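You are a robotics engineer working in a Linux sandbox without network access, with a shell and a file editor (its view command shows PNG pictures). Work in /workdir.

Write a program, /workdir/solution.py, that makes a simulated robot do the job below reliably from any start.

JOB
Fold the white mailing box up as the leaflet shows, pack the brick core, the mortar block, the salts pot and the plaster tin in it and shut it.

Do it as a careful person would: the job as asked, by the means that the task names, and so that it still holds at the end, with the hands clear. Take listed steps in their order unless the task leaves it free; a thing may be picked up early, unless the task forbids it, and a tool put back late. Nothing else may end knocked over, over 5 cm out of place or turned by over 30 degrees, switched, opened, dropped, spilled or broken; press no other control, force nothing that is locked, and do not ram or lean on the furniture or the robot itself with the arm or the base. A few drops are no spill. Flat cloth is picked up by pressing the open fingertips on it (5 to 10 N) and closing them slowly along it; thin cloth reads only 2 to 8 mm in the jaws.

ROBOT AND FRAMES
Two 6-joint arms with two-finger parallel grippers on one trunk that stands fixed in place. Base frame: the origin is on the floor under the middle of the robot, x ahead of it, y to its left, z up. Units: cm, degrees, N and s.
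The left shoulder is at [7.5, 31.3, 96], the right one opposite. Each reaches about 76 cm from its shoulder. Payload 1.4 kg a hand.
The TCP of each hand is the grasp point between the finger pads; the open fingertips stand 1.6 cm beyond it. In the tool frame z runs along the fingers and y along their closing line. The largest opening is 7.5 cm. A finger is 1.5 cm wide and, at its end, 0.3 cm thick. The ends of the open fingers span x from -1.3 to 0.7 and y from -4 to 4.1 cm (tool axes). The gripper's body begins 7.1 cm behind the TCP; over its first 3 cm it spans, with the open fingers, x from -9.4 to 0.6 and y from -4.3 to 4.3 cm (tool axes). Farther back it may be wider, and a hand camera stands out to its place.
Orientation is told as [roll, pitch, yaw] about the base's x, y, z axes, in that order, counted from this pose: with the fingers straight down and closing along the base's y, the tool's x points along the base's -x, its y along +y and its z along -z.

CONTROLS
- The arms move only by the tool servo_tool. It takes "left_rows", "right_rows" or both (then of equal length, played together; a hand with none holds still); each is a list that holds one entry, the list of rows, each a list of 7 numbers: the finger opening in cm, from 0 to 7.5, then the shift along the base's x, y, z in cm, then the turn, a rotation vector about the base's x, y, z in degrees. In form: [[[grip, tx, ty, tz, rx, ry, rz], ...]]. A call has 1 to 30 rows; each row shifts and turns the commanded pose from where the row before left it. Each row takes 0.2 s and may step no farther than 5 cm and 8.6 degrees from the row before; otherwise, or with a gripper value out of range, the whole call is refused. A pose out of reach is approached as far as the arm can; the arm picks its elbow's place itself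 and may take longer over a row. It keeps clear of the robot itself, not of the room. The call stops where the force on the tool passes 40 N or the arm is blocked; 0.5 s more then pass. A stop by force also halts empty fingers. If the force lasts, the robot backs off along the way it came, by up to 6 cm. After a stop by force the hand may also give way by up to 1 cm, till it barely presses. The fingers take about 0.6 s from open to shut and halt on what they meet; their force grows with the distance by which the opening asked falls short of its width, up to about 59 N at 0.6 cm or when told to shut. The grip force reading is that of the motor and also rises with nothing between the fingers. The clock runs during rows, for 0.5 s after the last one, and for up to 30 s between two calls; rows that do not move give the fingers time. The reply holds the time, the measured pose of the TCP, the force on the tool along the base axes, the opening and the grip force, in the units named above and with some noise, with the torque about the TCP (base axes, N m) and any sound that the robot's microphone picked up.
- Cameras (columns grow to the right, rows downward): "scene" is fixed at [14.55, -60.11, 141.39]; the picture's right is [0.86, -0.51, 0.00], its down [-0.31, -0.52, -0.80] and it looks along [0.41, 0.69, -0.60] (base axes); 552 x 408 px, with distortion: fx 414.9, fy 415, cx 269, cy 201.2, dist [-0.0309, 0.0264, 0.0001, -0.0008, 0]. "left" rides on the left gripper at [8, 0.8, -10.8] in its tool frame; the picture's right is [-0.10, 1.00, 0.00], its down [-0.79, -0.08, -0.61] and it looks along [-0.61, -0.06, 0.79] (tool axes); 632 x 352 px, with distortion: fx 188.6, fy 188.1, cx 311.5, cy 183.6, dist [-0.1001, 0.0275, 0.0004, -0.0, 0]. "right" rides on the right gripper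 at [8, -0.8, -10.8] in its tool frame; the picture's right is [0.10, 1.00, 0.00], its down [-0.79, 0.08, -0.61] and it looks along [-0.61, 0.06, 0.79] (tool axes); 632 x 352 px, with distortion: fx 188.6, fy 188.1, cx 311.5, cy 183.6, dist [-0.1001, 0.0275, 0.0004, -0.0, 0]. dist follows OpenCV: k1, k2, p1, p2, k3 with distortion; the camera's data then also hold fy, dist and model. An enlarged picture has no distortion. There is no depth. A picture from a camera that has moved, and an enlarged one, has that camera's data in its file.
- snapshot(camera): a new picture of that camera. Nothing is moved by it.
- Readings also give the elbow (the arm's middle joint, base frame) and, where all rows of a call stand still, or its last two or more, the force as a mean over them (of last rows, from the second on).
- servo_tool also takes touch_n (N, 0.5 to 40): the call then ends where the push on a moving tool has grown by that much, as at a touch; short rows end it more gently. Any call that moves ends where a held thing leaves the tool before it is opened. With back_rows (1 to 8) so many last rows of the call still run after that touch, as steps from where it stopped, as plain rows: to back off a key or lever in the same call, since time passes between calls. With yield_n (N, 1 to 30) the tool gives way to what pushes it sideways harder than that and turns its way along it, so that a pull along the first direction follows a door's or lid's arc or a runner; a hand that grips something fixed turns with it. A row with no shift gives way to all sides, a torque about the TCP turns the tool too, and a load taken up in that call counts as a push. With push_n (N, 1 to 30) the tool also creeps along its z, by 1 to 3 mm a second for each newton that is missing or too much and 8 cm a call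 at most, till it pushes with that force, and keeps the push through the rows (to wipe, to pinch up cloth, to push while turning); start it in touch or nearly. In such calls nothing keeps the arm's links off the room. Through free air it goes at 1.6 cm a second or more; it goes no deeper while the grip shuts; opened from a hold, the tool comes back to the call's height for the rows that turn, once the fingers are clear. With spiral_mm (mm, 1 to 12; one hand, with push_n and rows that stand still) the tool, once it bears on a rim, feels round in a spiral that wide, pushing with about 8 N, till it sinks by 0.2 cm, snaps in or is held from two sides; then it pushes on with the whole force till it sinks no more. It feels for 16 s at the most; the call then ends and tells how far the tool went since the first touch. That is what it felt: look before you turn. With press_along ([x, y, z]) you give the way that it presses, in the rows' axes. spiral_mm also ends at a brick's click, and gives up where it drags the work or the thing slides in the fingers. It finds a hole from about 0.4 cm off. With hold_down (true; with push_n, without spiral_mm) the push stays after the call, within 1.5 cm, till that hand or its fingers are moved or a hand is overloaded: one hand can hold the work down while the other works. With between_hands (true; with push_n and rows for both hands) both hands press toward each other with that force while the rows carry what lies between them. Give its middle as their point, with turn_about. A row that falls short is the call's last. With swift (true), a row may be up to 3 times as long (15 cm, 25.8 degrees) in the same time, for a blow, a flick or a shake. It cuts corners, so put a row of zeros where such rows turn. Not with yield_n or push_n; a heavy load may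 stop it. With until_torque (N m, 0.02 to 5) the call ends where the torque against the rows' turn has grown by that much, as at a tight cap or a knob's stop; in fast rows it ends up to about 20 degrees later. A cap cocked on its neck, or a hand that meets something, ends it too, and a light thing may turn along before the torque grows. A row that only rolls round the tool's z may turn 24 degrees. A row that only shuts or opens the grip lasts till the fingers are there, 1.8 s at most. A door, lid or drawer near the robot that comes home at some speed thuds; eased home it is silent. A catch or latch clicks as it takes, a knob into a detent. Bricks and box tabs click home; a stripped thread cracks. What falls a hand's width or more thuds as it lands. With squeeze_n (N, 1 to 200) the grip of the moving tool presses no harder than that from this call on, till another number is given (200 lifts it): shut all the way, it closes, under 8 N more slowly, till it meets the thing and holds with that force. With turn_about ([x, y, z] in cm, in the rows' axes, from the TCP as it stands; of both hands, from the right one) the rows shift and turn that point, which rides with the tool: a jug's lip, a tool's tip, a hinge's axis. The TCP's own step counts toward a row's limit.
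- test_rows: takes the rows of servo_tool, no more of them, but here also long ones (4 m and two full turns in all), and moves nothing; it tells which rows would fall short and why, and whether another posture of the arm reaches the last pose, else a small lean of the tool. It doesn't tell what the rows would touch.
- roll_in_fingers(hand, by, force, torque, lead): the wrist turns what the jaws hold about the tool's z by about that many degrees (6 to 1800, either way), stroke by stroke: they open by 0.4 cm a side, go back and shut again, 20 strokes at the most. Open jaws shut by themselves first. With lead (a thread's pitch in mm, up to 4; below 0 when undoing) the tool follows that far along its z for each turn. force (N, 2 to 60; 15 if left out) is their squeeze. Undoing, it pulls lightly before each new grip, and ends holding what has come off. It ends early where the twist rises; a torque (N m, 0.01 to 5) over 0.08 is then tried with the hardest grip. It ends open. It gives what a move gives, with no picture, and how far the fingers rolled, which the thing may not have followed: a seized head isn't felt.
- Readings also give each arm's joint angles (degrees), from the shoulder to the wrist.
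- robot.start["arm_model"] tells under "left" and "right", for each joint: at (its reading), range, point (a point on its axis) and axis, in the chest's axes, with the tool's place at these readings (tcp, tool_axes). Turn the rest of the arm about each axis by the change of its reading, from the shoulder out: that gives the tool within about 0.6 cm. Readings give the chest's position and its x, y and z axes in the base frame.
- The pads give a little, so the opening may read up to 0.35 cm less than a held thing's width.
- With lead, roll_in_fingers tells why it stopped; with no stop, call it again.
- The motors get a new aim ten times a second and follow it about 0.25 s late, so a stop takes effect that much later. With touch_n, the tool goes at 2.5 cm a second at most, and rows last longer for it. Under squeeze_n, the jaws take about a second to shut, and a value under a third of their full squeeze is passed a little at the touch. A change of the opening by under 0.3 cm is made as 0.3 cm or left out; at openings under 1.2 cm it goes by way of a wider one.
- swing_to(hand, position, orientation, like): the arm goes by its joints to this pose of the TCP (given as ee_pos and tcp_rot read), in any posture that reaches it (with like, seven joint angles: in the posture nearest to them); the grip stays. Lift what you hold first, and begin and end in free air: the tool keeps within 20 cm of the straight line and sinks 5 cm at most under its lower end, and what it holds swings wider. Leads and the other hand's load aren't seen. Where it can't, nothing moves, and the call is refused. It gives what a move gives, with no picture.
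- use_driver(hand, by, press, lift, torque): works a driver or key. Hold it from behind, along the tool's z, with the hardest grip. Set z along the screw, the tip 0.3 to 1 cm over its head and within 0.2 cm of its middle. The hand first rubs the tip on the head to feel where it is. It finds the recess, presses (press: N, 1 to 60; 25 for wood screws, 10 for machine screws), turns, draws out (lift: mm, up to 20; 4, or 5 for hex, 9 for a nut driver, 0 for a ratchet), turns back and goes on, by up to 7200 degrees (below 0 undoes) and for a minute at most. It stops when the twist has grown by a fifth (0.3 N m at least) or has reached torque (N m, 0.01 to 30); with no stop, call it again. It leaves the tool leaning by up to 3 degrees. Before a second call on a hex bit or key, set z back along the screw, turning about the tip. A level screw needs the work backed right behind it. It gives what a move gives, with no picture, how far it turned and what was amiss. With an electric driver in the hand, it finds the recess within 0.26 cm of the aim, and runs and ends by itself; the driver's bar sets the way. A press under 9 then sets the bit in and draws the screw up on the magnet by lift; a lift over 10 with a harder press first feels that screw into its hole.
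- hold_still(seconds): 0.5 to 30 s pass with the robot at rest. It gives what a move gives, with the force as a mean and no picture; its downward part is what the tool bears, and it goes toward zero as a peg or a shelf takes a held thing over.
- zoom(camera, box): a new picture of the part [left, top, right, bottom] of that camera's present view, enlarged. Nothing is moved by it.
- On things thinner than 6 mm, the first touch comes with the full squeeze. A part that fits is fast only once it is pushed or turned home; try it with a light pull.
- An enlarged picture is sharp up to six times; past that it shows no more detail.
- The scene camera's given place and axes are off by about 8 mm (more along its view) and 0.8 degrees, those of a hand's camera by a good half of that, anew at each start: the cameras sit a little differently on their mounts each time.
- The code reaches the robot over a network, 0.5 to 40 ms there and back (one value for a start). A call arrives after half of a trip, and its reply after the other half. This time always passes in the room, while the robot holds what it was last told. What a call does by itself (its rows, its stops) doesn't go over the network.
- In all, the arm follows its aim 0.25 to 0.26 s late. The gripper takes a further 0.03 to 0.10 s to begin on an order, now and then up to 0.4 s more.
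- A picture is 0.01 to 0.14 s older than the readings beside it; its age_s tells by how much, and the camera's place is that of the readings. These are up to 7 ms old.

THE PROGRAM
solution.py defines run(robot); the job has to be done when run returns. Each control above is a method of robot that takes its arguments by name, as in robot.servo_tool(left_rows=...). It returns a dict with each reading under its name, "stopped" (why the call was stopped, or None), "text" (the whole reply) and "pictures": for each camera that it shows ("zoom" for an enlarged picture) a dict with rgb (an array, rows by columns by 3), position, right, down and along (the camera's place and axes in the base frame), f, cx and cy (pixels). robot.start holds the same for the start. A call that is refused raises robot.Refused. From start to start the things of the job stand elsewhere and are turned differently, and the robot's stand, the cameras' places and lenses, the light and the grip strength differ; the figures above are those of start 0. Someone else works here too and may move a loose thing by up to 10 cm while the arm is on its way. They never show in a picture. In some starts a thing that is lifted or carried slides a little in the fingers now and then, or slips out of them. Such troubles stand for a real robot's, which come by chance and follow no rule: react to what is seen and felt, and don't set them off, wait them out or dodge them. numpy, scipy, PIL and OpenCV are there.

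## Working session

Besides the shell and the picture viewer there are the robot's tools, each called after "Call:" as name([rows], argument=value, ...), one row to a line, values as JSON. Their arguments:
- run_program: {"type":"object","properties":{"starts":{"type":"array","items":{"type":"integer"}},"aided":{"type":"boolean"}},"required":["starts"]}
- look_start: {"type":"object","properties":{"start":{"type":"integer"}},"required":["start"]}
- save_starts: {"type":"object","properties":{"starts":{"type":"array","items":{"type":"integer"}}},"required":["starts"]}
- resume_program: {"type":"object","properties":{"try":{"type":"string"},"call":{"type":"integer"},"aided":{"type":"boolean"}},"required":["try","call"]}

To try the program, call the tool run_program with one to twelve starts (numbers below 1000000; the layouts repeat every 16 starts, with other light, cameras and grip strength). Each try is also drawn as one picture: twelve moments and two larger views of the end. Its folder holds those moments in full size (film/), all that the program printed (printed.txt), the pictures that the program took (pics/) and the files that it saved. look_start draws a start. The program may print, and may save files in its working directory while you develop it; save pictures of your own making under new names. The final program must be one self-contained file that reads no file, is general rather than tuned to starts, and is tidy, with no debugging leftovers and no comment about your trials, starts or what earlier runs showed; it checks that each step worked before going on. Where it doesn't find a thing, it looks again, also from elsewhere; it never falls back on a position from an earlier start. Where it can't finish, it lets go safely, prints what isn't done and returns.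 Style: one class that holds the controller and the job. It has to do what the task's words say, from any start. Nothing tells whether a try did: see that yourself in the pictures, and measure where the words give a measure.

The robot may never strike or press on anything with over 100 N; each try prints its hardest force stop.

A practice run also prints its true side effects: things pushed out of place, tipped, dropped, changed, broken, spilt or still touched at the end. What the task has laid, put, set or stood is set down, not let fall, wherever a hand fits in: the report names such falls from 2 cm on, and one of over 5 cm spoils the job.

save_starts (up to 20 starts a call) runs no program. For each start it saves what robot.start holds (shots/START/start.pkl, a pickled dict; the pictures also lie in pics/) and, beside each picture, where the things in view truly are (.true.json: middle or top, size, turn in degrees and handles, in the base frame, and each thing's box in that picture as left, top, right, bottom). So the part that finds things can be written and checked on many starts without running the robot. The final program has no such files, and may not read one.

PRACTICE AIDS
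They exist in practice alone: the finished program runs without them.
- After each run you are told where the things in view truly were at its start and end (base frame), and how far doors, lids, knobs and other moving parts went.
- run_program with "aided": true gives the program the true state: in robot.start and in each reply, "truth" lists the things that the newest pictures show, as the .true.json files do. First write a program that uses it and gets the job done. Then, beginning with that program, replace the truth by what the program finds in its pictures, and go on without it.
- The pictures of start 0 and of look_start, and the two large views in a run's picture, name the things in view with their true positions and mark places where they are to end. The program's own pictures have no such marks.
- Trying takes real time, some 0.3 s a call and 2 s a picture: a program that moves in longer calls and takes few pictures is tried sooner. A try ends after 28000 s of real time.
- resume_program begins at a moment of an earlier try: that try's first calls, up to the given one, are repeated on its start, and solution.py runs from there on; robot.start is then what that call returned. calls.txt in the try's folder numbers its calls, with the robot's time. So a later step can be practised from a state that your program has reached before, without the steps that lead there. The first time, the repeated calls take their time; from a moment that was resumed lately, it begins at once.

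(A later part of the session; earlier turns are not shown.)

```bash
cd /workdir; ls; wc -l src/*.py; cat mk.sh; cat summ.sh
```

```text
__pycache__
exp.py
fake.py
fc2.py
fc3.py
fitcam.py
fitcol.py
fitkin.py
fo.py
fr.py
kin.py
lay.py
main.py
mk.sh
mont.py
old_closing.txt
old_d_job.txt
old_stroking.txt
ov.py
pics
plan.py
recs.py
runs
sec.py
shots
solution.py
src
src_059
start0
study.py
summ.sh
t1.py
t_fit.py
vis.py
wr.py
  344 src/a_head.py
  370 src/b_ctrl.py
  149 src/c_see.py
  345 src/d_ways.py
  303 src/e_job.py
  131 src/z_dev.py
 1642 total
#!/bin/bash
# usage: mk.sh 'python dict for CONFIG'
cd /workdir; cat src/a_head.py src/b_ctrl.py src/c_see.py src/d_ways.py src/e_job.py > main.py
cat main.py src/z_dev.py > solution.py; echo "CONFIG = ${1:-{\}}" >> solution.py
python3 -m py_compile solution.py
#!/bin/bash
# summ.sh runs... : brief log
for r in "$@"; do echo "#### $r"; grep -v '^   \.' runs/$r/log.txt | grep -v '^== [0-9]' | sed -E 's/ [lr]\{[^}]*\}//g; s/ c[0-9]+ (plan|else|then)/ \1/; s/ try / /; s/ check [0-9]+\/[0-9]+/ =>/; s/ @ .*//' | tr '\n' ';' | sed -E "s,stopped in row [0-9]+ ,,g; s,\(the readings[^;]*;,,g; s,the commanded pose is now the measured one,,g; s,File .*Unfinished:,UNFINISHED,; s,POSE OFF[^;]*;,OFF;,g" | tr -s ' '; echo; done
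```

```bash
cd /workdir; cat src/a_head.py
```

```text
"""Folds the white mailing box, packs the four samples in it and shuts it.

One model holds the flat-pack box (a tree of hinged panels) and the errors of
both arms and all cameras. It is fitted to the card's outline in the pictures
after every step. Each step is a family of hand paths, from which a search
picks the one that keeps farthest from all limits and obstacles.

Units are cm, degrees and N. On the flat card, u runs across the side walls
and v towards the lid.
"""
from collections import namedtuple

import cv2
import numpy as np
from scipy.ndimage import map_coordinates
from scipy.spatial.transform import Rotation

HANDS = ("left", "right")
OTHER = {"left": "right", "right": "left"}
X, Y, UP = np.eye(3)
NONE = np.zeros(3)
TABLE = 74.0


# ---------------------------------------------------------------- geometry

def vec(*parts):
    return np.stack(np.broadcast_arrays(*parts), -1).astype(float)


def times(amount, direction):
    return np.asarray(amount, float)[..., None] * direction


def dot(a, b):
    return np.einsum("...i,...i->...", a, b)


def length(v):
    return np.sqrt(dot(v, v))


def unit(v):
    return v / (length(v)[..., None] + 1e-12)


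def sin(angle):
    return np.sin(np.radians(angle))


def cos(angle):
    return np.cos(np.radians(angle))


def atan(y, x):
    return np.degrees(np.arctan2(y, x))


def turn(axis, angle=1.0):
    """Rotation matrices for the rotation vectors axis * angle."""
    w = np.radians(times(angle, np.asarray(axis, float)))
    return Rotation.from_rotvec(w.reshape(-1, 3)).as_matrix().reshape(w.shape + (3,))


def rotvec(R):
    w = Rotation.from_matrix(R.reshape(-1, 3, 3)).as_rotvec()
    return np.degrees(w).reshape(R.shape[:-1])


def apply(R, v):
    return np.einsum("...ij,...j->...i", R, v)


def inverse(R):
    return np.swapaxes(R, -1, -2)


def axes(x, y, z):
    return np.stack(np.broadcast_arrays(x, y, z), -1)


# ---------------------------------------------------------------- the arms

DOWN = np.diag([-1.0, 1.0, -1.0])
MOUNT = {"left": np.array([6.0, 30.0, 96.0]), "right": np.array([6.0, -30.0, 96.0])}
SHOULDER, UPPER, FORE, CRANK, WRIST, HAND, OFFSET = 2.0, 26.4, 25.23, 13.77, 7.37, 16.65, 4.4
LOWEST = np.array([-148.0, -88.0, 18.0, -88.0, -88.0, -118.0])
HIGHEST = np.array([148.0, 118.0, 175.0, 88.0, 88.0, 118.0])
SERVO_GIVE = np.degrees(0.01 / np.array([80, 80, 80, 10, 10, 10]))  # degrees per N cm
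LINK_GIVE = np.array([0, 0.0007, 0.0014, 0.004, 0.0055, 0])
FRICTION = np.array([0.3, 0.78, 0.55, 0.45, 0.5, 0.4])  # how far a joint trails its aim
TIP = 1.6
OPEN = 7.5


def arm_links(hand, q):
    """Origins and axes of upper arm, forearm, wrist and tool, and the joints' points and axes."""
    swing, lift, elbow, pitch, yaw, roll = np.moveaxis(q, -1, 0)
    out = vec(cos(swing), sin(swing), 0)
    side = np.cross(UP, out)
    upper, fore, wrist, across = (
        times(sin(a), out) + times(cos(a), UP)
        for a in (lift, lift + elbow - CRANK, lift + elbow + pitch, lift + elbow + pitch - 90))
    at_shoulder = MOUNT[hand] + SHOULDER * out
    at_elbow = at_shoulder + UPPER * upper
    at_wrist = at_elbow + FORE * fore
    at_hand = at_wrist + WRIST * wrist
    z = times(cos(yaw), wrist) + times(sin(yaw), side)
    x = times(-cos(roll), across) + times(sin(roll), np.cross(across, z))
    origins = np.stack([at_shoulder, at_elbow, at_wrist, at_hand + HAND * z + OFFSET * x], -2)
    frames = [axes(a, side, np.cross(a, side)) for a in (upper, fore, wrist)]
    frames = np.stack(frames + [axes(x, np.cross(z, x), z)], -3)
    points = np.stack([MOUNT[hand] + 0 * out, at_shoulder, at_elbow, at_wrist, at_hand, at_hand], -2)
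    return origins, frames, points, np.stack([UP + 0 * out, side, side, side, across, z], -2)


def tool_pose(hand, q):
    origins, frames = arm_links(hand, q)[:2]
    return origins[..., 3, :], frames[..., 3, :, :]


def arm_joints(hand, p, R):
    """Joint angles for a tool pose. Beyond reach, the elbow angle runs past straight."""
    x, z = R[..., 0], R[..., 2]
    at_hand = p - HAND * z - OFFSET * x - MOUNT[hand]
    swing = atan(at_hand[..., 1], at_hand[..., 0])
    out = vec(cos(swing), sin(swing), 0)
    lean = atan(dot(z, out), -z[..., 2])
    yaw = np.degrees(np.arcsin(np.clip(dot(z, np.cross(UP, out)), -1, 1)))
    across = times(cos(lean), out) + times(sin(lean), UP)
    roll = atan(dot(x, np.cross(across, z)), -dot(x, across))
    ahead = dot(at_hand, out) - SHOULDER - WRIST * sin(lean)
    above = at_hand[..., 2] + WRIST * cos(lean)
    span = np.hypot(ahead, above)
    bend = np.degrees(np.arccos(np.clip((span ** 2 - UPPER ** 2 - FORE ** 2) / (2 * UPPER * FORE), -1, 1)))
    lift = atan(ahead, above) - atan(FORE * sin(bend), UPPER + FORE * cos(bend))
    elbow = bend + CRANK - 3 * np.maximum(span - UPPER - FORE, 0)
    return vec(swing, lift, elbow, 180 - lean - lift - elbow, yaw, roll)


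def joint_load(hand, q, force):
    """Joint torques with which the fingertips push with this force."""
    origins, frames, points, hinges = arm_links(hand, q)
    tip = origins[..., 3, :] + TIP * frames[..., 3, :, 2]
    return dot(np.cross(hinges, tip[..., None, :] - points), force[..., None, :])


def own_weight(hand, q):
    """Torques that the arm's weight puts on its joints 2 to 5, in about N m."""
    origins, _, points, hinges = arm_links(hand, q)
    ends = np.concatenate([points[..., 1:5, :], origins[..., 3:, :]], -2)
    centres = (ends[..., :-1, :] + ends[..., 1:, :]) / 2
    masses = np.triu(np.tile([0.14, 0.1, 0.08, 0.07], (4, 1)))
    levers = masses @ centres - masses.sum(1)[:, None] * points[..., 1:5, :]
    return dot(np.cross(levers, -UP), hinges[..., 1:5, :])


def trunk_room(points):
    """How far points are from the robot's platform and trunk."""
    x, y, z = np.moveaxis(points, -1, 0)
    beyond = np.array([[x - 16.1, np.maximum(z - 88, 79.5 - z)], [x - 9, np.abs(y) - 9]])
    return (np.hypot(*np.maximum(beyond, 0).swapaxes(0, 1)) + np.minimum(beyond.max(1), 0)).min(0)


def arm_balls():
    """Balls that fill the arm: link, x, y, z, radius and the way that they move as the jaws open."""
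    rods = [(0, (6, 0, 0), (26, 0, 0), 4.6, 4), (1, (1, 0, 6), (26, 0, -1), 3.7, 7),
            (2, (1.7, 0, -2.3), (7.2, 0, 6.6), 3.5, 3), (2, (0, -1.8, 0.4), (0, 1.8, 0.4), 3.4, 2),
            (3, (-4.4, 0, -17), (-4.4, 0, -11), 3.0, 3), (3, (4, 0, -11.5), (9.3, 0, -11.9), 1.9, 3)]
    rods += [(3, (x, -4.8, -8.2), (x, 4.8, -8.2), 1.5, 5) for x in (-8.2, -4.4, -0.6)]
    balls = [(link, *at, r, 0) for link, a, b, r, n in rods for at in np.linspace(a, b, n)]
    slices = [(-5.8, -8.4, 1.2, 4), (-4, -5.4, 0.9, 4), (-2.6, -4.0, 0.62, 4), (-1.4, -3.0, 0.42, 4),
              (-0.3, -2.1, 0.28, 3), (0.6, -1.35, 0.2, 3), (1.45, -0.5, 0.15, 2)]
    balls += [(3, x, jaw * r, z, r, jaw) for z, heel, r, n in slices
              for x in np.linspace(0.65 - r, heel, n) for jaw in (1, -1)]
    return np.array(balls)


BALLS = arm_balls()
LINK, RADIUS = BALLS[:, 0].astype(int), BALLS[:, 4]
FROM_TIP = np.where(LINK == 3, np.minimum(TIP - BALLS[:, 3], 14), 14)
CAMERA_BALLS = (LINK == 3) & (BALLS[:, 1] > 3)
BULK = (RADIUS > 0.8) | (FROM_TIP < 0.5)

# A pose of one hand, the force that it is to push with, its speed in cm a
# row, the state of the box with the panels that the fingers may touch, a
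# direction in which it doesn't matter where the fingertips come to lie, and
# whether the pose stays where it is if the box is moved.
Way = namedtuple("Way", "p R gap force step box touch loose fixed", defaults=(0.0, NONE, 3.0, None, (), NONE, False))
MOST_LAG = 9.3  # a hand that trails its command by more counts as blocked


# ---------------------------------------------------------------- the box

HALF = 0.14  # of the card's thickness
Panel = namedtuple("Panel", "parent hinge outward outline")


def box_panels():
    def whole(half):
        return half + [(-u, v) for u, v in half[::-1]]

    panels = {
        "base": Panel(None, (0, 0), (0, 1), whole([(10.15, -7.67), (10.15, 7.67)])),
        "front": Panel("base", (0, -7.67), (0, -1), whole([(10.25, -13.15), (10.25, -7.67)])),
        "top": Panel("front", (0, -13.15), (0, -1), whole([(9.83, -13.78), (9.85, -13.15)])),
        "inner": Panel("top", (0, -13.78), (0, -1), whole(
            [(3.85, -19.1), (4.1, -19.4), (7.1, -19.4), (7.35, -19.1), (9.55, -19.1), (9.83, -13.78)])),
        "back": Panel("base", (0, 7.67), (0, 1), whole([(10.15, 7.67), (10.15, 13.17)])),
        "lid": Panel("back", (0, 13.17), (0, 1), whole([(9.77, 13.17), (9.77, 27.46)])),
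        "flap": Panel("lid", (0, 27.46), (0, 1), whole([(9.2, 27.46), (8.05, 32.25)])),
    }
    for tag, s in (("+", 1), ("-", -1)):
        wall = [(10.15, -7.4), (15.62, -7.4), (15.62, 7.3), (10.15, 7.3)]
        ear = [(10.5, 7.3), (15.41, 7.3), (15.41, 11.3), (14.42, 13.3), (10.5, 13.3)]
        wing = [(9.77, 13.8), (10.6, 14), (11.5, 14.55), (12.5, 15.65), (13.5, 17.15),
                (14.35, 18.95), (14.35, 25.05), (9.77, 26.85)]
        panels["side" + tag] = Panel("base", (10.15 * s, 0), (s, 0), [(u * s, v) for u, v in wall])
        panels["wing" + tag] = Panel("lid", (9.77 * s, 22), (s, 0), [(u * s, v) for u, v in wing])
        for end, t in (("front", -1), ("back", 1)):
            panels[end + " ear" + tag] = Panel("side" + tag, (12.95 * s, 7.3 * t), (0, t),
                                               [(u * s, v * t) for u, v in ear])
    return panels


PANELS = box_panels()
NAMES = list(PANELS)
CARD = range(len(NAMES))
# The state of the box: x, y, z, two small tilts, its heading and then each crease's angle.
CREASE = {name: 6 + k for k, name in enumerate(NAMES)}


def box_frames(box):
    """Axes and origin of each panel: they map a point of the flat card into the room."""
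    placed = {None: (turn(UP, box[5]) @ turn([box[3], box[4], 0]), box[:3])}
    for name, panel in PANELS.items():
        R, origin = placed[panel.parent]
        hinge = np.array([*panel.hinge, 0])
        fold = turn(np.cross([*panel.outward, 0], UP), box[CREASE[name]])
        placed[name] = R @ fold, origin + R @ (hinge - fold @ hinge)
    return np.array([placed[n][0] for n in NAMES]), np.array([placed[n][1] for n in NAMES])


def card_tables():
    """Points along all panel edges, a map of the flat card, and which crease moves which panel."""
    points, outward, owner = [], [], []
    chart = np.full((600, 400), -1, np.int16)
    for k in CARD:
        corners = np.array(PANELS[NAMES[k]].outline)
        cv2.fillPoly(chart, [np.int32(np.round((corners + (20, 24)) * 10))], k)
        for a, b in zip(corners, np.roll(corners, -1, 0)):
            normal = unit(np.cross([*(b - a), 0], UP))
            normal *= np.sign(normal[:2] @ (a + b - 2 * corners.mean(0)))
            count = int(length(b - a) / 0.45)
            for i in range(count):
                points.append([*(a + (b - a) * (i + 0.5) / count), 0])
                outward.append(normal)
                owner.append(k)
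    moves = np.eye(len(NAMES), dtype=bool)
    for k, name in enumerate(NAMES):
        if PANELS[name].parent:
            moves[k] |= moves[NAMES.index(PANELS[name].parent)]
    return np.array(points), np.array(outward), np.array(owner), chart, moves


EDGE_POINTS, EDGE_OUTWARD, EDGE_OWNER, CHART, MOVES = card_tables()
BOUNDS = {k: (np.array([*np.min(PANELS[NAMES[k]].outline, 0), -HALF]),
              np.array([*np.max(PANELS[NAMES[k]].outline, 0), HALF])) for k in CARD}

# The samples' widths and heights, and places for them on the box's floor.
SIZES = {"brick core": (4.4, 2.9), "mortar block": (4.0, 2.8), "salts pot": (4.4, 3.0), "plaster tin": (5.2, 2.6)}
SPOTS = np.array([(-5.8, 3.0), (-2.2, -1.8), (2.2, 3.0), (5.8, -1.8)])

# The estimated state. Of an arm: joint offsets, its mount, the sag of its links, its camera's mount.
ARM = {"left": slice(0, 22), "right": slice(22, 44)}
SCENE, BOX = slice(44, 50), slice(50, 56 + len(NAMES))
ARM_MEAN = [0] * 10 + [-0.6, 0] + [0.06, 0.2, 0.6, 0.9] + [0] * 6
ARM_SPREAD = [2.5] * 6 + [0.5] * 6 + [0.15, 0.25, 0.6, 0.6] + [0.35] * 3 + [0.5] * 3


# ---------------------------------------------------------------- cameras

CELL = 0.5
FLOOR_PLAN = vec(*np.mgrid[10:95:CELL, -70:70:CELL], TABLE)  # the part of the table that is searched


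def project(picture, position, R, points):
    """Pixels of points for a camera at this pose. Points far off its axis get a pixel outside."""
    local = (points - position) @ R
    ahead = local[..., 2] > 0.42 * length(local)
    depth = np.where(ahead, local[..., 2], 1e3)
    x, y = local[..., 0] / depth, local[..., 1] / depth
    k1, k2, p1, p2, k3 = picture.get("dist", np.zeros(5))
    r2 = x * x + y * y
    scale = 1 + r2 * (k1 + r2 * (k2 + r2 * k3))
    column = picture["cx"] + picture["f"] * (x * scale + 2 * p1 * x * y + p2 * (r2 + 2 * x * x))
    row = picture["cy"] + picture.get("fy", picture["f"]) * (y * scale + p1 * (r2 + 2 * y * y) + 2 * p2 * x * y)
    return np.where(ahead[..., None], vec(column, row), -1e4)


def sample(image, pixels):
    return map_coordinates(image, [pixels[..., 1], pixels[..., 0]], order=1, cval=np.nan)


def stated_pose(picture):
    R = axes(picture["right"], picture["down"], picture["along"])
    return np.asarray(picture["position"], float), Rotation.from_matrix(R).as_matrix()


def cast(frames, eye, rays):
    """The panel that each ray meets first (-1 for none) and how far away."""
    met, nearest = np.full(rays.shape[:-1], -1), np.full(rays.shape[:-1], np.inf)
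    for k in CARD:
        start, along = (eye - frames[1][k]) @ frames[0][k], rays @ frames[0][k]
        far = -start[2] / (along[..., 2] + 1e-12)
        at = np.clip(np.round((start[:2] + times(far, along[..., :2]) + (20, 24)) * 10), 0, (399, 599)).astype(int)
        hit = (CHART[at[..., 1], at[..., 0]] == k) & (far > 0) & (far < nearest)
        met[hit], nearest[hit] = k, far[hit]
    return met, nearest


def unease(slack):
    """Below 1 while there is room to spare, and rising steeply when there is none."""
    short = np.minimum(slack, 0)
    return np.exp(-np.maximum(slack, 0)) - short + short ** 2 / 2


def slid(box, shift, angle):
    """The rotation and the offset that take points along as the box is shifted and turned on the table."""
    R = turn(UP, angle)
    return R, box[:3] + shift - apply(R, box[:3])


# A way to do a step: its cost, its hands with their families and settings, and how the box is slid first.
Plan = namedtuple("Plan", "cost roles settings slide")


class Setback(Exception):
    """A step went wrong in a way that a new look and a new try may mend."""


class Unfinished(Exception):
    """The job can't be finished."""
```

```bash
cd /workdir; cat src/b_ctrl.py
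```

```text
class BoxPacker:
    """Moves the arms, keeps track of the box and does the job."""

    def __init__(self, robot):
        self.robot = robot
        self.reading = robot.start
        self.random = np.random.default_rng(0)
        self.state = np.zeros(BOX.stop)
        self.state[:44] = ARM_MEAN * 2
        self.state[BOX][:3] = 45, 0, TABLE + HALF
        self.spread = np.diag(np.square(ARM_SPREAD * 2 + [0.8] * 6 + [0.01] * (6 + len(NAMES))))
        self.aim, self.lead, self.now, self.camera_mount = {}, {}, {}, {}
        self.retreat = {hand: [] for hand in HANDS}
        self.held = {hand: None for hand in HANDS}
        self.places, self.headings, self.packed = {}, {}, {}
        self.to_leaflet = np.full(FLOOR_PLAN.shape[:2], 50.0)
        self.nearest = 0.0
        self.clicks = 0
        for hand in HANDS:
            p, R = self.read_pose(hand)
            eye, view = stated_pose(robot.start["pictures"][hand])
            self.camera_mount[hand] = R.T @ (eye - p), R.T @ view
            self.take_up(hand, p, R)

    # ------------------------------------------------------------ arm model

    def read_pose(self, hand):
        R = Rotation.from_euler("xyz", self.reading[hand + "_tcp_rot"], degrees=True).as_matrix()
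        return np.array(self.reading[hand + "_ee_pos"], float), R @ DOWN

    def read_joints(self, hand):
        return arm_joints(hand, *self.read_pose(hand))

    def joint_error(self, hand, q, errors):
        sag = np.zeros(np.broadcast_shapes(q.shape, errors[..., :6].shape))
        sag[..., 1:5] = errors[..., 12:16] * own_weight(hand, q)
        return errors[..., :6] + sag

    def true_links(self, hand, q, errors=None):
        """Where the links really are when the joints read q."""
        errors = self.state[ARM[hand]] if errors is None else errors
        origins, frames = arm_links(hand, q + self.joint_error(hand, q, errors))[:2]
        tilt = turn(errors[..., None, 9:12])
        return apply(tilt, origins - MOUNT[hand]) + MOUNT[hand] + errors[..., None, 6:9], tilt @ frames

    def true_pose(self, hand, q=None, errors=None):
        origins, frames = self.true_links(hand, self.read_joints(hand) if q is None else q, errors)
        return origins[..., 3, :], frames[..., 3, :, :]

    def joints_for(self, hand, p, R, force=NONE):
        """The readings at which the tool truly has this pose, and the aim that adds the force."""
        errors = self.state[ARM[hand]]
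        untilt = turn(-errors[9:12])
        q = arm_joints(hand, apply(untilt, p - errors[6:9] - MOUNT[hand]) + MOUNT[hand], untilt @ R)
        load = joint_load(hand, q, force)
        q = q - self.joint_error(hand, q - errors[:6], errors) + LINK_GIVE * load
        return q, q + SERVO_GIVE * load

    @staticmethod
    def balls(links, gap, which=slice(None)):
        origins, frames = links[:2]
        local = BALLS[which, 1:4] + times(times(gap, BALLS[which, 5] / 2), Y)
        return origins[..., LINK[which], :] + apply(frames[..., LINK[which], :, :], local)

    # ------------------------------------------------------------ moving

    def take_up(self, hand, p, R):
        """Start counting from this commanded pose."""
        self.aim[hand] = p, R
        self.lead[hand] = np.zeros(6)
        gap = min(self.reading[hand + "_finger_gap"], OPEN)
        self.now[hand] = Way(*self.true_pose(hand, arm_joints(hand, p, R)), gap)
        self.retreat[hand] = []

    def send(self, aims, **options):
        """Play (joint aim, opening) rows for one or both hands."""
        count = max(len(rows) for rows in aims.values())
        played = {hand: [] for hand in aims}
        for i in range(count):
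            steps = {}
            for hand, rows in aims.items():
                q, gap = rows[min(i, len(rows) - 1)]
                (p0, R0), (p1, R1) = self.aim[hand], tool_pose(hand, q)
                self.aim[hand] = p1, R1
                steps[hand] = float(np.clip(gap, 0, OPEN)), p1 - p0, rotvec(R1 @ R0.T)
            parts = int(max(max(length(d) / 4.95, length(w) / 8.55) for _, d, w in steps.values())) + 1
            for hand, (gap, d, w) in steps.items():
                played[hand] += [[gap, *(d / parts).tolist(), *(w / parts).tolist()]] * parts
        for first in range(0, len(played[hand]), 30):
            self.reading = self.robot.servo_tool(
                **{hand + "_rows": [rows[first:first + 30]] for hand, rows in played.items()}, **options)
            self.clicks += self.reading["text"].count("click")
            stopped = self.reading["stopped"]
            if stopped:
                meant = {hand: [(arm_joints(hand, *self.aim[hand]), self.now[hand].gap)] for hand in HANDS}
                self.aim = {hand: self.read_pose(hand) for hand in HANDS}
                if "left the tool" in stopped and not any(self.held.values()):
                    return self.send(meant, **options)
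            if stopped or "out of reach" in self.reading["text"]:
                self.recover()
                raise Setback("the arm stopped: " + (stopped or "out of reach"))

    def recover(self):
        """After a stop the commanded poses are unknown: let go of the card, rise clear and set them anew."""
        for hand in HANDS:
            gap = np.clip(self.reading[hand + "_finger_gap"], 2.5, OPEN)
            if self.held[hand] in SIZES and self.holds(hand):
                gap = 0
            else:
                self.held[hand] = None
            p, R = self.read_pose(hand)
            back = unit(UP - R[:, 2]) * np.clip(TABLE + 16 - p[2], 0, 8) / 4
            rows = [[float(gap), 0, 0, 0, 0, 0, 0]] * 3 + [[float(gap), *back.tolist(), 0, 0, 0]] * 4
            self.reading = self.robot.servo_tool(**{hand + "_rows": [rows]})
            p, R = self.read_pose(hand)
            try:
                angles = Rotation.from_matrix(R @ DOWN).as_euler("xyz", degrees=True)
                self.reading = self.robot.swing_to(hand=hand, position=p.tolist(), orientation=angles.tolist(),
                                                   like=list(self.reading[hand + "_joint angles"]))
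            except self.robot.Refused:
                pass
            self.take_up(hand, p, R)
            self.now[hand] = self.now[hand]._replace(gap=gap)

    def holds(self, hand):
        return self.reading[hand + "_finger_gap"] > 2

    def with_lead(self, hand, q, aim, gaps):
        """Rows whose aims run ahead of the joints by what friction holds them back."""
        rows = []
        for change, target, gap in zip(np.diff(q, axis=0), aim[1:], gaps[1:]):
            self.lead[hand] = np.clip(self.lead[hand] + 3 * change, -FRICTION, FRICTION)
            rows.append((target + self.lead[hand], gap))
        return rows

    def follow(self, paths, **options):
        """Take each hand through its ways on straight lines."""
        aims = {}
        for hand, ways in paths.items():
            dense = [self.now[hand]]
            for b in ways:
                a = dense[-1]
                w = rotvec(b.R @ a.R.T)
                count = int(max(length(b.p - a.p) / b.step, length(w) / min(2.5 * b.step + 1.5, 7),
                                length(b.force - a.force) / 3, abs(b.gap - a.gap) / (1.2 * b.step))) + 1
                dense += [Way(a.p + t * (b.p - a.p), turn(w, t) @ a.R, a.gap + t * (b.gap - a.gap),
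                              a.force + t * (b.force - a.force)) for t in np.arange(1, count + 1) / count]
            p, R, gaps, force = (np.array([way[i] for way in dense]) for i in range(4))
            aims[hand] = self.with_lead(hand, *self.joints_for(hand, p, R, force), gaps)
            self.now[hand] = ways[-1]
        self.send(aims, **options)

    def miss(self, hand):
        """How far the fingertips are from where they were sent."""
        way, q = self.now[hand], self.read_joints(hand)
        p, R = self.true_pose(hand, q - LINK_GIVE * joint_load(hand, q, way.force))
        return p + TIP * R[:, 2] - way.p - TIP * way.R[:, 2]

    def felt(self, hand):
        """The force with which the fingertips push, from how far the joints trail their aims."""
        q = self.read_joints(hand)
        trail = (arm_joints(hand, *self.aim[hand]) - self.lead[hand] - q) / FRICTION
        per_newton = joint_load(hand, q, np.eye(3)) * SERVO_GIVE / FRICTION
        return np.linalg.lstsq(per_newton.T, trail, rcond=None)[0]

    def bearable(self, hand, way):
        """The way with as much of its force as the hand can give from where it is."""
        shares = np.linspace(1, 0.3, 15)
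        aims = self.joints_for(hand, way.p, way.R, times(shares, way.force))[1]
        lag = length(tool_pose(hand, aims)[0] - self.read_pose(hand)[0])
        return way._replace(force=way.force * shares[np.argmin(np.maximum(lag, MOST_LAG))])

    def settle(self, hand, tolerance=0.12):
        """In free air, nudge the joints that friction has left short."""
        way = self.now[hand]
        q = self.joints_for(hand, way.p, way.R)[0]
        for _ in range(4):
            if length(self.miss(hand)) < tolerance:
                return
            reading = self.read_joints(hand)
            error, strain = q - reading, arm_joints(hand, *self.aim[hand]) - reading
            push = np.sign(error) * np.clip(strain * np.sign(error), 0.8 * FRICTION, 1.8 * FRICTION)
            self.lead[hand] = np.where(np.abs(error) > 0.06, push, 0.5 * strain)
            self.send({hand: [(q + self.lead[hand], way.gap)] * 2})

    def travel(self, hand, way):
        """Go to a pose in free air, by the joints and round whatever is in the way."""
        start = self.joints_for(hand, self.now[hand].p, self.now[hand].R)[0]
        goal = self.joints_for(hand, way.p, way.R)[0]
        gaps = self.now[hand].gap, way.gap
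        t = np.linspace(0, 1, 16)

        def route(bends, t):
            bulges = np.stack([np.sin(np.pi * t) ** 0.8 * (1 - t), np.sin(np.pi * t) ** 0.8 * t], -1)
            return start + times(t, goal - start) + 2 * np.nan_to_num(bulges) @ bends

        def cost(a):
            bends = np.stack(list(a.values()), -1).reshape(-1, 2, 6)
            q = route(bends, t)
            strain, balls = self.strain(hand, q, q, np.interp(t, (0, 1), gaps), [way._replace(box=None, touch=())])
            each = strain + self.crowding(balls, self.present_balls(OTHER[hand]))
            ends = np.interp(t, (0, 0.2, 0.8, 1), (each[0, 0], 0, 0, each[0, -1]))
            return np.maximum(each - ends, 0).max(1) + 0.002 * length(bends).sum(1)

        ranges = {(i, j): (-r, r) for i in range(2) for j, r in enumerate((25, 35, 35, 40, 40, 30))}
        best = {name: np.zeros(1) for name in ranges}
        if cost(best)[0] > 0.45:
            shrunk = self.random.normal(size=(150, 12)) * np.linspace(0, 15, 150)[:, None]
            worst, best = self.search(cost, ranges, 150, seeds=shrunk)
            if worst > 1.6:
                raise Setback("no free way for the %s hand" % hand)
        bends = np.reshape(list(best.values()), (2, 6))
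        fine = np.linspace(0, 1, 60)
        p, R = tool_pose(hand, route(bends, fine))
        rows = np.maximum(length(np.diff(p, axis=0)) / 4.2, length(rotvec(R[1:] @ inverse(R[:-1]))) / 7.5)
        done = np.append(0, np.cumsum(rows + 1e-6))
        count = int(done[-1]) + 1
        marks = np.append(np.arange(count) / count, 1 - np.array([0.45, 0.15, 0]) / count) * done[-1]
        t = np.interp(marks, done, fine)
        q = route(bends, t)
        self.now[hand] = way
        self.send({hand: self.with_lead(hand, q, q, np.interp(t, (0, 1), gaps))})

    # ------------------------------------------------------------ planning

    @property
    def box(self):
        return self.state[BOX]

    def folded(self, **angles):
        """The state of the box with some creases at other angles."""
        box = self.box.copy()
        for name, angle in angles.items():
            box[CREASE[name]] = angle
        return box

    def present_balls(self, hand):
        way = self.now[hand]
        q, aim = self.joints_for(hand, way.p, way.R, way.force)
        return np.stack([self.balls(links, way.gap, BULK)
                         for links in (self.true_links(hand, q), arm_links(hand, aim))])[:, None, None]

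    @staticmethod
    def crowding(a, b):
        """How close the arms come, truly and as the controller sees them."""
        a, b = a.astype(np.float32), b.astype(np.float32)
        square = dot(a, a)[..., :, None] + dot(b, b)[..., None, :] - 2 * a @ inverse(b)
        radius = RADIUS[BULK].astype(np.float32)
        gap = (np.sqrt(np.abs(square)) - radius - radius[:, None]).min((0, -2, -1))
        return unease((gap - 1.2) / 1.2)

    def samples(self):
        """The middle of each sample whose place is known."""
        inside = {name: self.on_card("base", *spot) + 1.4 * UP for name, spot in self.packed.items()}
        return {**self.places, **inside}

    def leaflet_room(self, points):
        """How far points are from the leaflet, which leans back from its foot."""
        cells = np.clip((points[..., :2] - FLOOR_PLAN[0, 0, :2]) / CELL, 0, np.subtract(FLOOR_PLAN.shape[:2], 1))
        cells = cells.round().astype(int)
        height = points[..., 2] - TABLE
        return np.maximum(self.to_leaflet[cells[..., 0], cells[..., 1]] + 0.2 * height, height - 30)

    def strain(self, hand, q, aim, gap, ways, slide=None):
        """For each candidate and way, how near the arm comes to its limits and to the things."""
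        balls = self.balls(self.true_links(hand, q), gap)
        commanded = arm_links(hand, aim)
        aimed = self.balls(commanded, gap, BULK)
        radius = RADIUS + 2.8 * (FROM_TIP < 1) * (self.held[hand] in SIZES)
        margin, scale = 0.15 + 0.05 * FROM_TIP, 0.25 + 0.05 * FROM_TIP
        z = balls[..., 2]
        play = np.minimum(np.minimum(aim, q) - LOWEST, HIGHEST - np.maximum(aim, q)).min(-1)
        total = unease(play / 4 - 0.3) + 4 * np.clip(1.5 - play, 0, 3)
        total += unease((MOST_LAG - length(commanded[0][..., 3, :] - tool_pose(hand, q)[0])) / 1.5)
        total += unease((trunk_room(aimed) - RADIUS[BULK]).min(-1) / 1.2 - 1)
        total += unease(((z - TABLE - RADIUS - margin) / scale)[..., FROM_TIP > 1.5].min(-1))
        total += unease(((self.leaflet_room(balls) - radius - margin) / scale).min(-1) - 0.5)
        for name, place in self.samples().items():
            beside = np.maximum(length(balls[..., :2] - place[:2]) - 2.6, 0)
            room = (np.hypot(beside, np.maximum(z - place[2] - 1.5, 0)) - radius - margin) / scale
            total += unease(room.min(-1)) * [name not in way.touch for way in ways]
        near = LINK > 0
        points = balls[..., near, :]
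        if slide:
            points = (points - slide[1][:, None, None]) @ slide[0][:, None]
        for i, way in enumerate(ways):
            column = slice(None) if len(ways) == 1 else slice(i, i + 1)
            R, origin = box_frames(self.box if way.box is None else way.box)
            slack = 9.0
            for k in CARD:
                low, high = BOUNDS[k]
                if R[k][2, 2] > 0.995 and origin[k][2] < TABLE + 1:
                    continue
                local = (points[:, column] - origin[k]) @ R[k]
                room = (length(local - np.clip(local, low, high)) - (radius + margin)[near]) / scale[near]
                if NAMES[k] in way.touch:
                    room = room[..., FROM_TIP[near] > 5]
                slack = np.minimum(slack, room.min(-1))
            total[:, column] += unease(slack)
        return total, np.stack([balls[..., BULK, :], aimed])

    def judge(self, hand, ways, count, slide=None):
        p, R, gap, force = (np.stack([np.broadcast_to(way[i], (count,) + shape) for way in ways], 1)
                            for i, shape in enumerate([(3,), (3, 3), (), (3,)]))
        if slide:
            fixed = np.array([[way.fixed] for way in ways])
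            turned, offset = np.where(fixed[..., None], np.eye(3), slide[0][:, None]), slide[1][:, None] * ~fixed
            p, R, force = apply(turned, p) + offset, turned @ R, apply(turned, force)
        strain, balls = self.strain(hand, *self.joints_for(hand, p, R, force), gap, ways, slide)
        return strain.max(1), balls

    def card_strain(self, box, slide):
        """How near the card comes to the robot and the leaflet, and how far it would push the loose samples."""
        R, origin = (part[EDGE_OWNER[::4]] for part in box_frames(box))
        points = (apply(R, EDGE_POINTS[::4]) + origin) @ inverse(slide[0]) + slide[1][:, None]
        total = unease(2 * trunk_room(points).min(-1) - 2) + unease(2 * self.leaflet_room(points).min(-1))
        for place in self.places.values():
            total += 0.5 * unease(length(points - place).min(-1) - 2.6)
        return total

    def search(self, cost, ranges, count, rounds=5, seeds=()):
        """The cheapest setting of some parameters, by sampling ever closer round the best ones."""
        low, high = np.array(list(ranges.values()), float).T
        tried = self.random.uniform(low, high, (count, len(low)))
        tried[:len(seeds)] = np.reshape(seeds, (-1, len(low)))
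        costs = cost(dict(zip(ranges, tried.T)))
        for i in range(rounds - 1):
            keep = np.argsort(costs)[:max(4, int(24 * 0.1 ** (i / (rounds - 2))))]
            parents = tried[self.random.choice(keep, count)]
            scatter = (high - low) * 0.16 * 0.27 ** (i / (rounds - 2))
            fresh = np.clip(parents + self.random.normal(size=parents.shape) * scatter, low, high)
            tried = np.vstack([tried[keep], fresh])
            costs = np.append(costs[keep], cost(dict(zip(ranges, fresh.T))))
        return costs.min(), dict(zip(ranges, tried[costs.argmin()]))

    def choose(self, roles, may_slide=False, like=None, count=200):
        """The best plan for {hand: (build, ranges)}. build(settings) gives the ways and a dislike for them."""
        def own(settings, owner):
            return {name: value for (whose, name), value in settings.items() if whose == owner}

        def cost(settings):
            size = len(next(iter(settings.values())))
            total, balls, boxes, slide = 0, [], [self.box], None
            if may_slide:
                a = own(settings, "box")
                shift = vec(a["x"], a["y"], 0)
                slide = slid(self.box, shift, a["turn"])
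                total = dot(shift, shift) / 200 + (a["turn"] / 35) ** 2
                total = total + self.card_strain(self.box, slid(self.box, shift / 2, a["turn"] / 2))
            for hand, (build, _) in roles.items():
                ways, dislike = build(own(settings, hand))
                if len(ways) > 18:
                    ways = ways[:4] + [ways[i] for i in np.linspace(5, len(ways) - 3, 13).round().astype(int)] + ways[-1:]
                strain, filled = self.judge(hand, ways, size, slide)
                total = total + strain + dislike
                balls.append(filled)
                boxes += [way.box for way in ways[::-3] if way.box is not None]
            if len(balls) == 2:
                worker, helper = balls
                total = total + self.crowding(worker, helper if helper.shape == worker.shape else helper[:, :, -1:]).max(1)
            return total + np.max([self.card_strain(box, slide or slid(box, NONE, [0])) for box in boxes], 0)

        ranges = {(hand, name): span for hand, (_, spans) in roles.items() for name, span in spans.items()}
        if may_slide:
            ranges.update({("box", "x"): (max(self.nearest - self.box[0], -12), 12), ("box", "y"): (-14, 14),
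                           ("box", "turn"): (-40, 40)})
        seeds = [[like.settings.get(hand, {}).get(name, 0) for hand, name in ranges]] if like else ()
        worst, best = self.search(cost, ranges, count, 9 if may_slide else 5, seeds)
        return Plan(worst, roles, {hand: own(best, hand) for hand in roles}, own(best, "box"))
```

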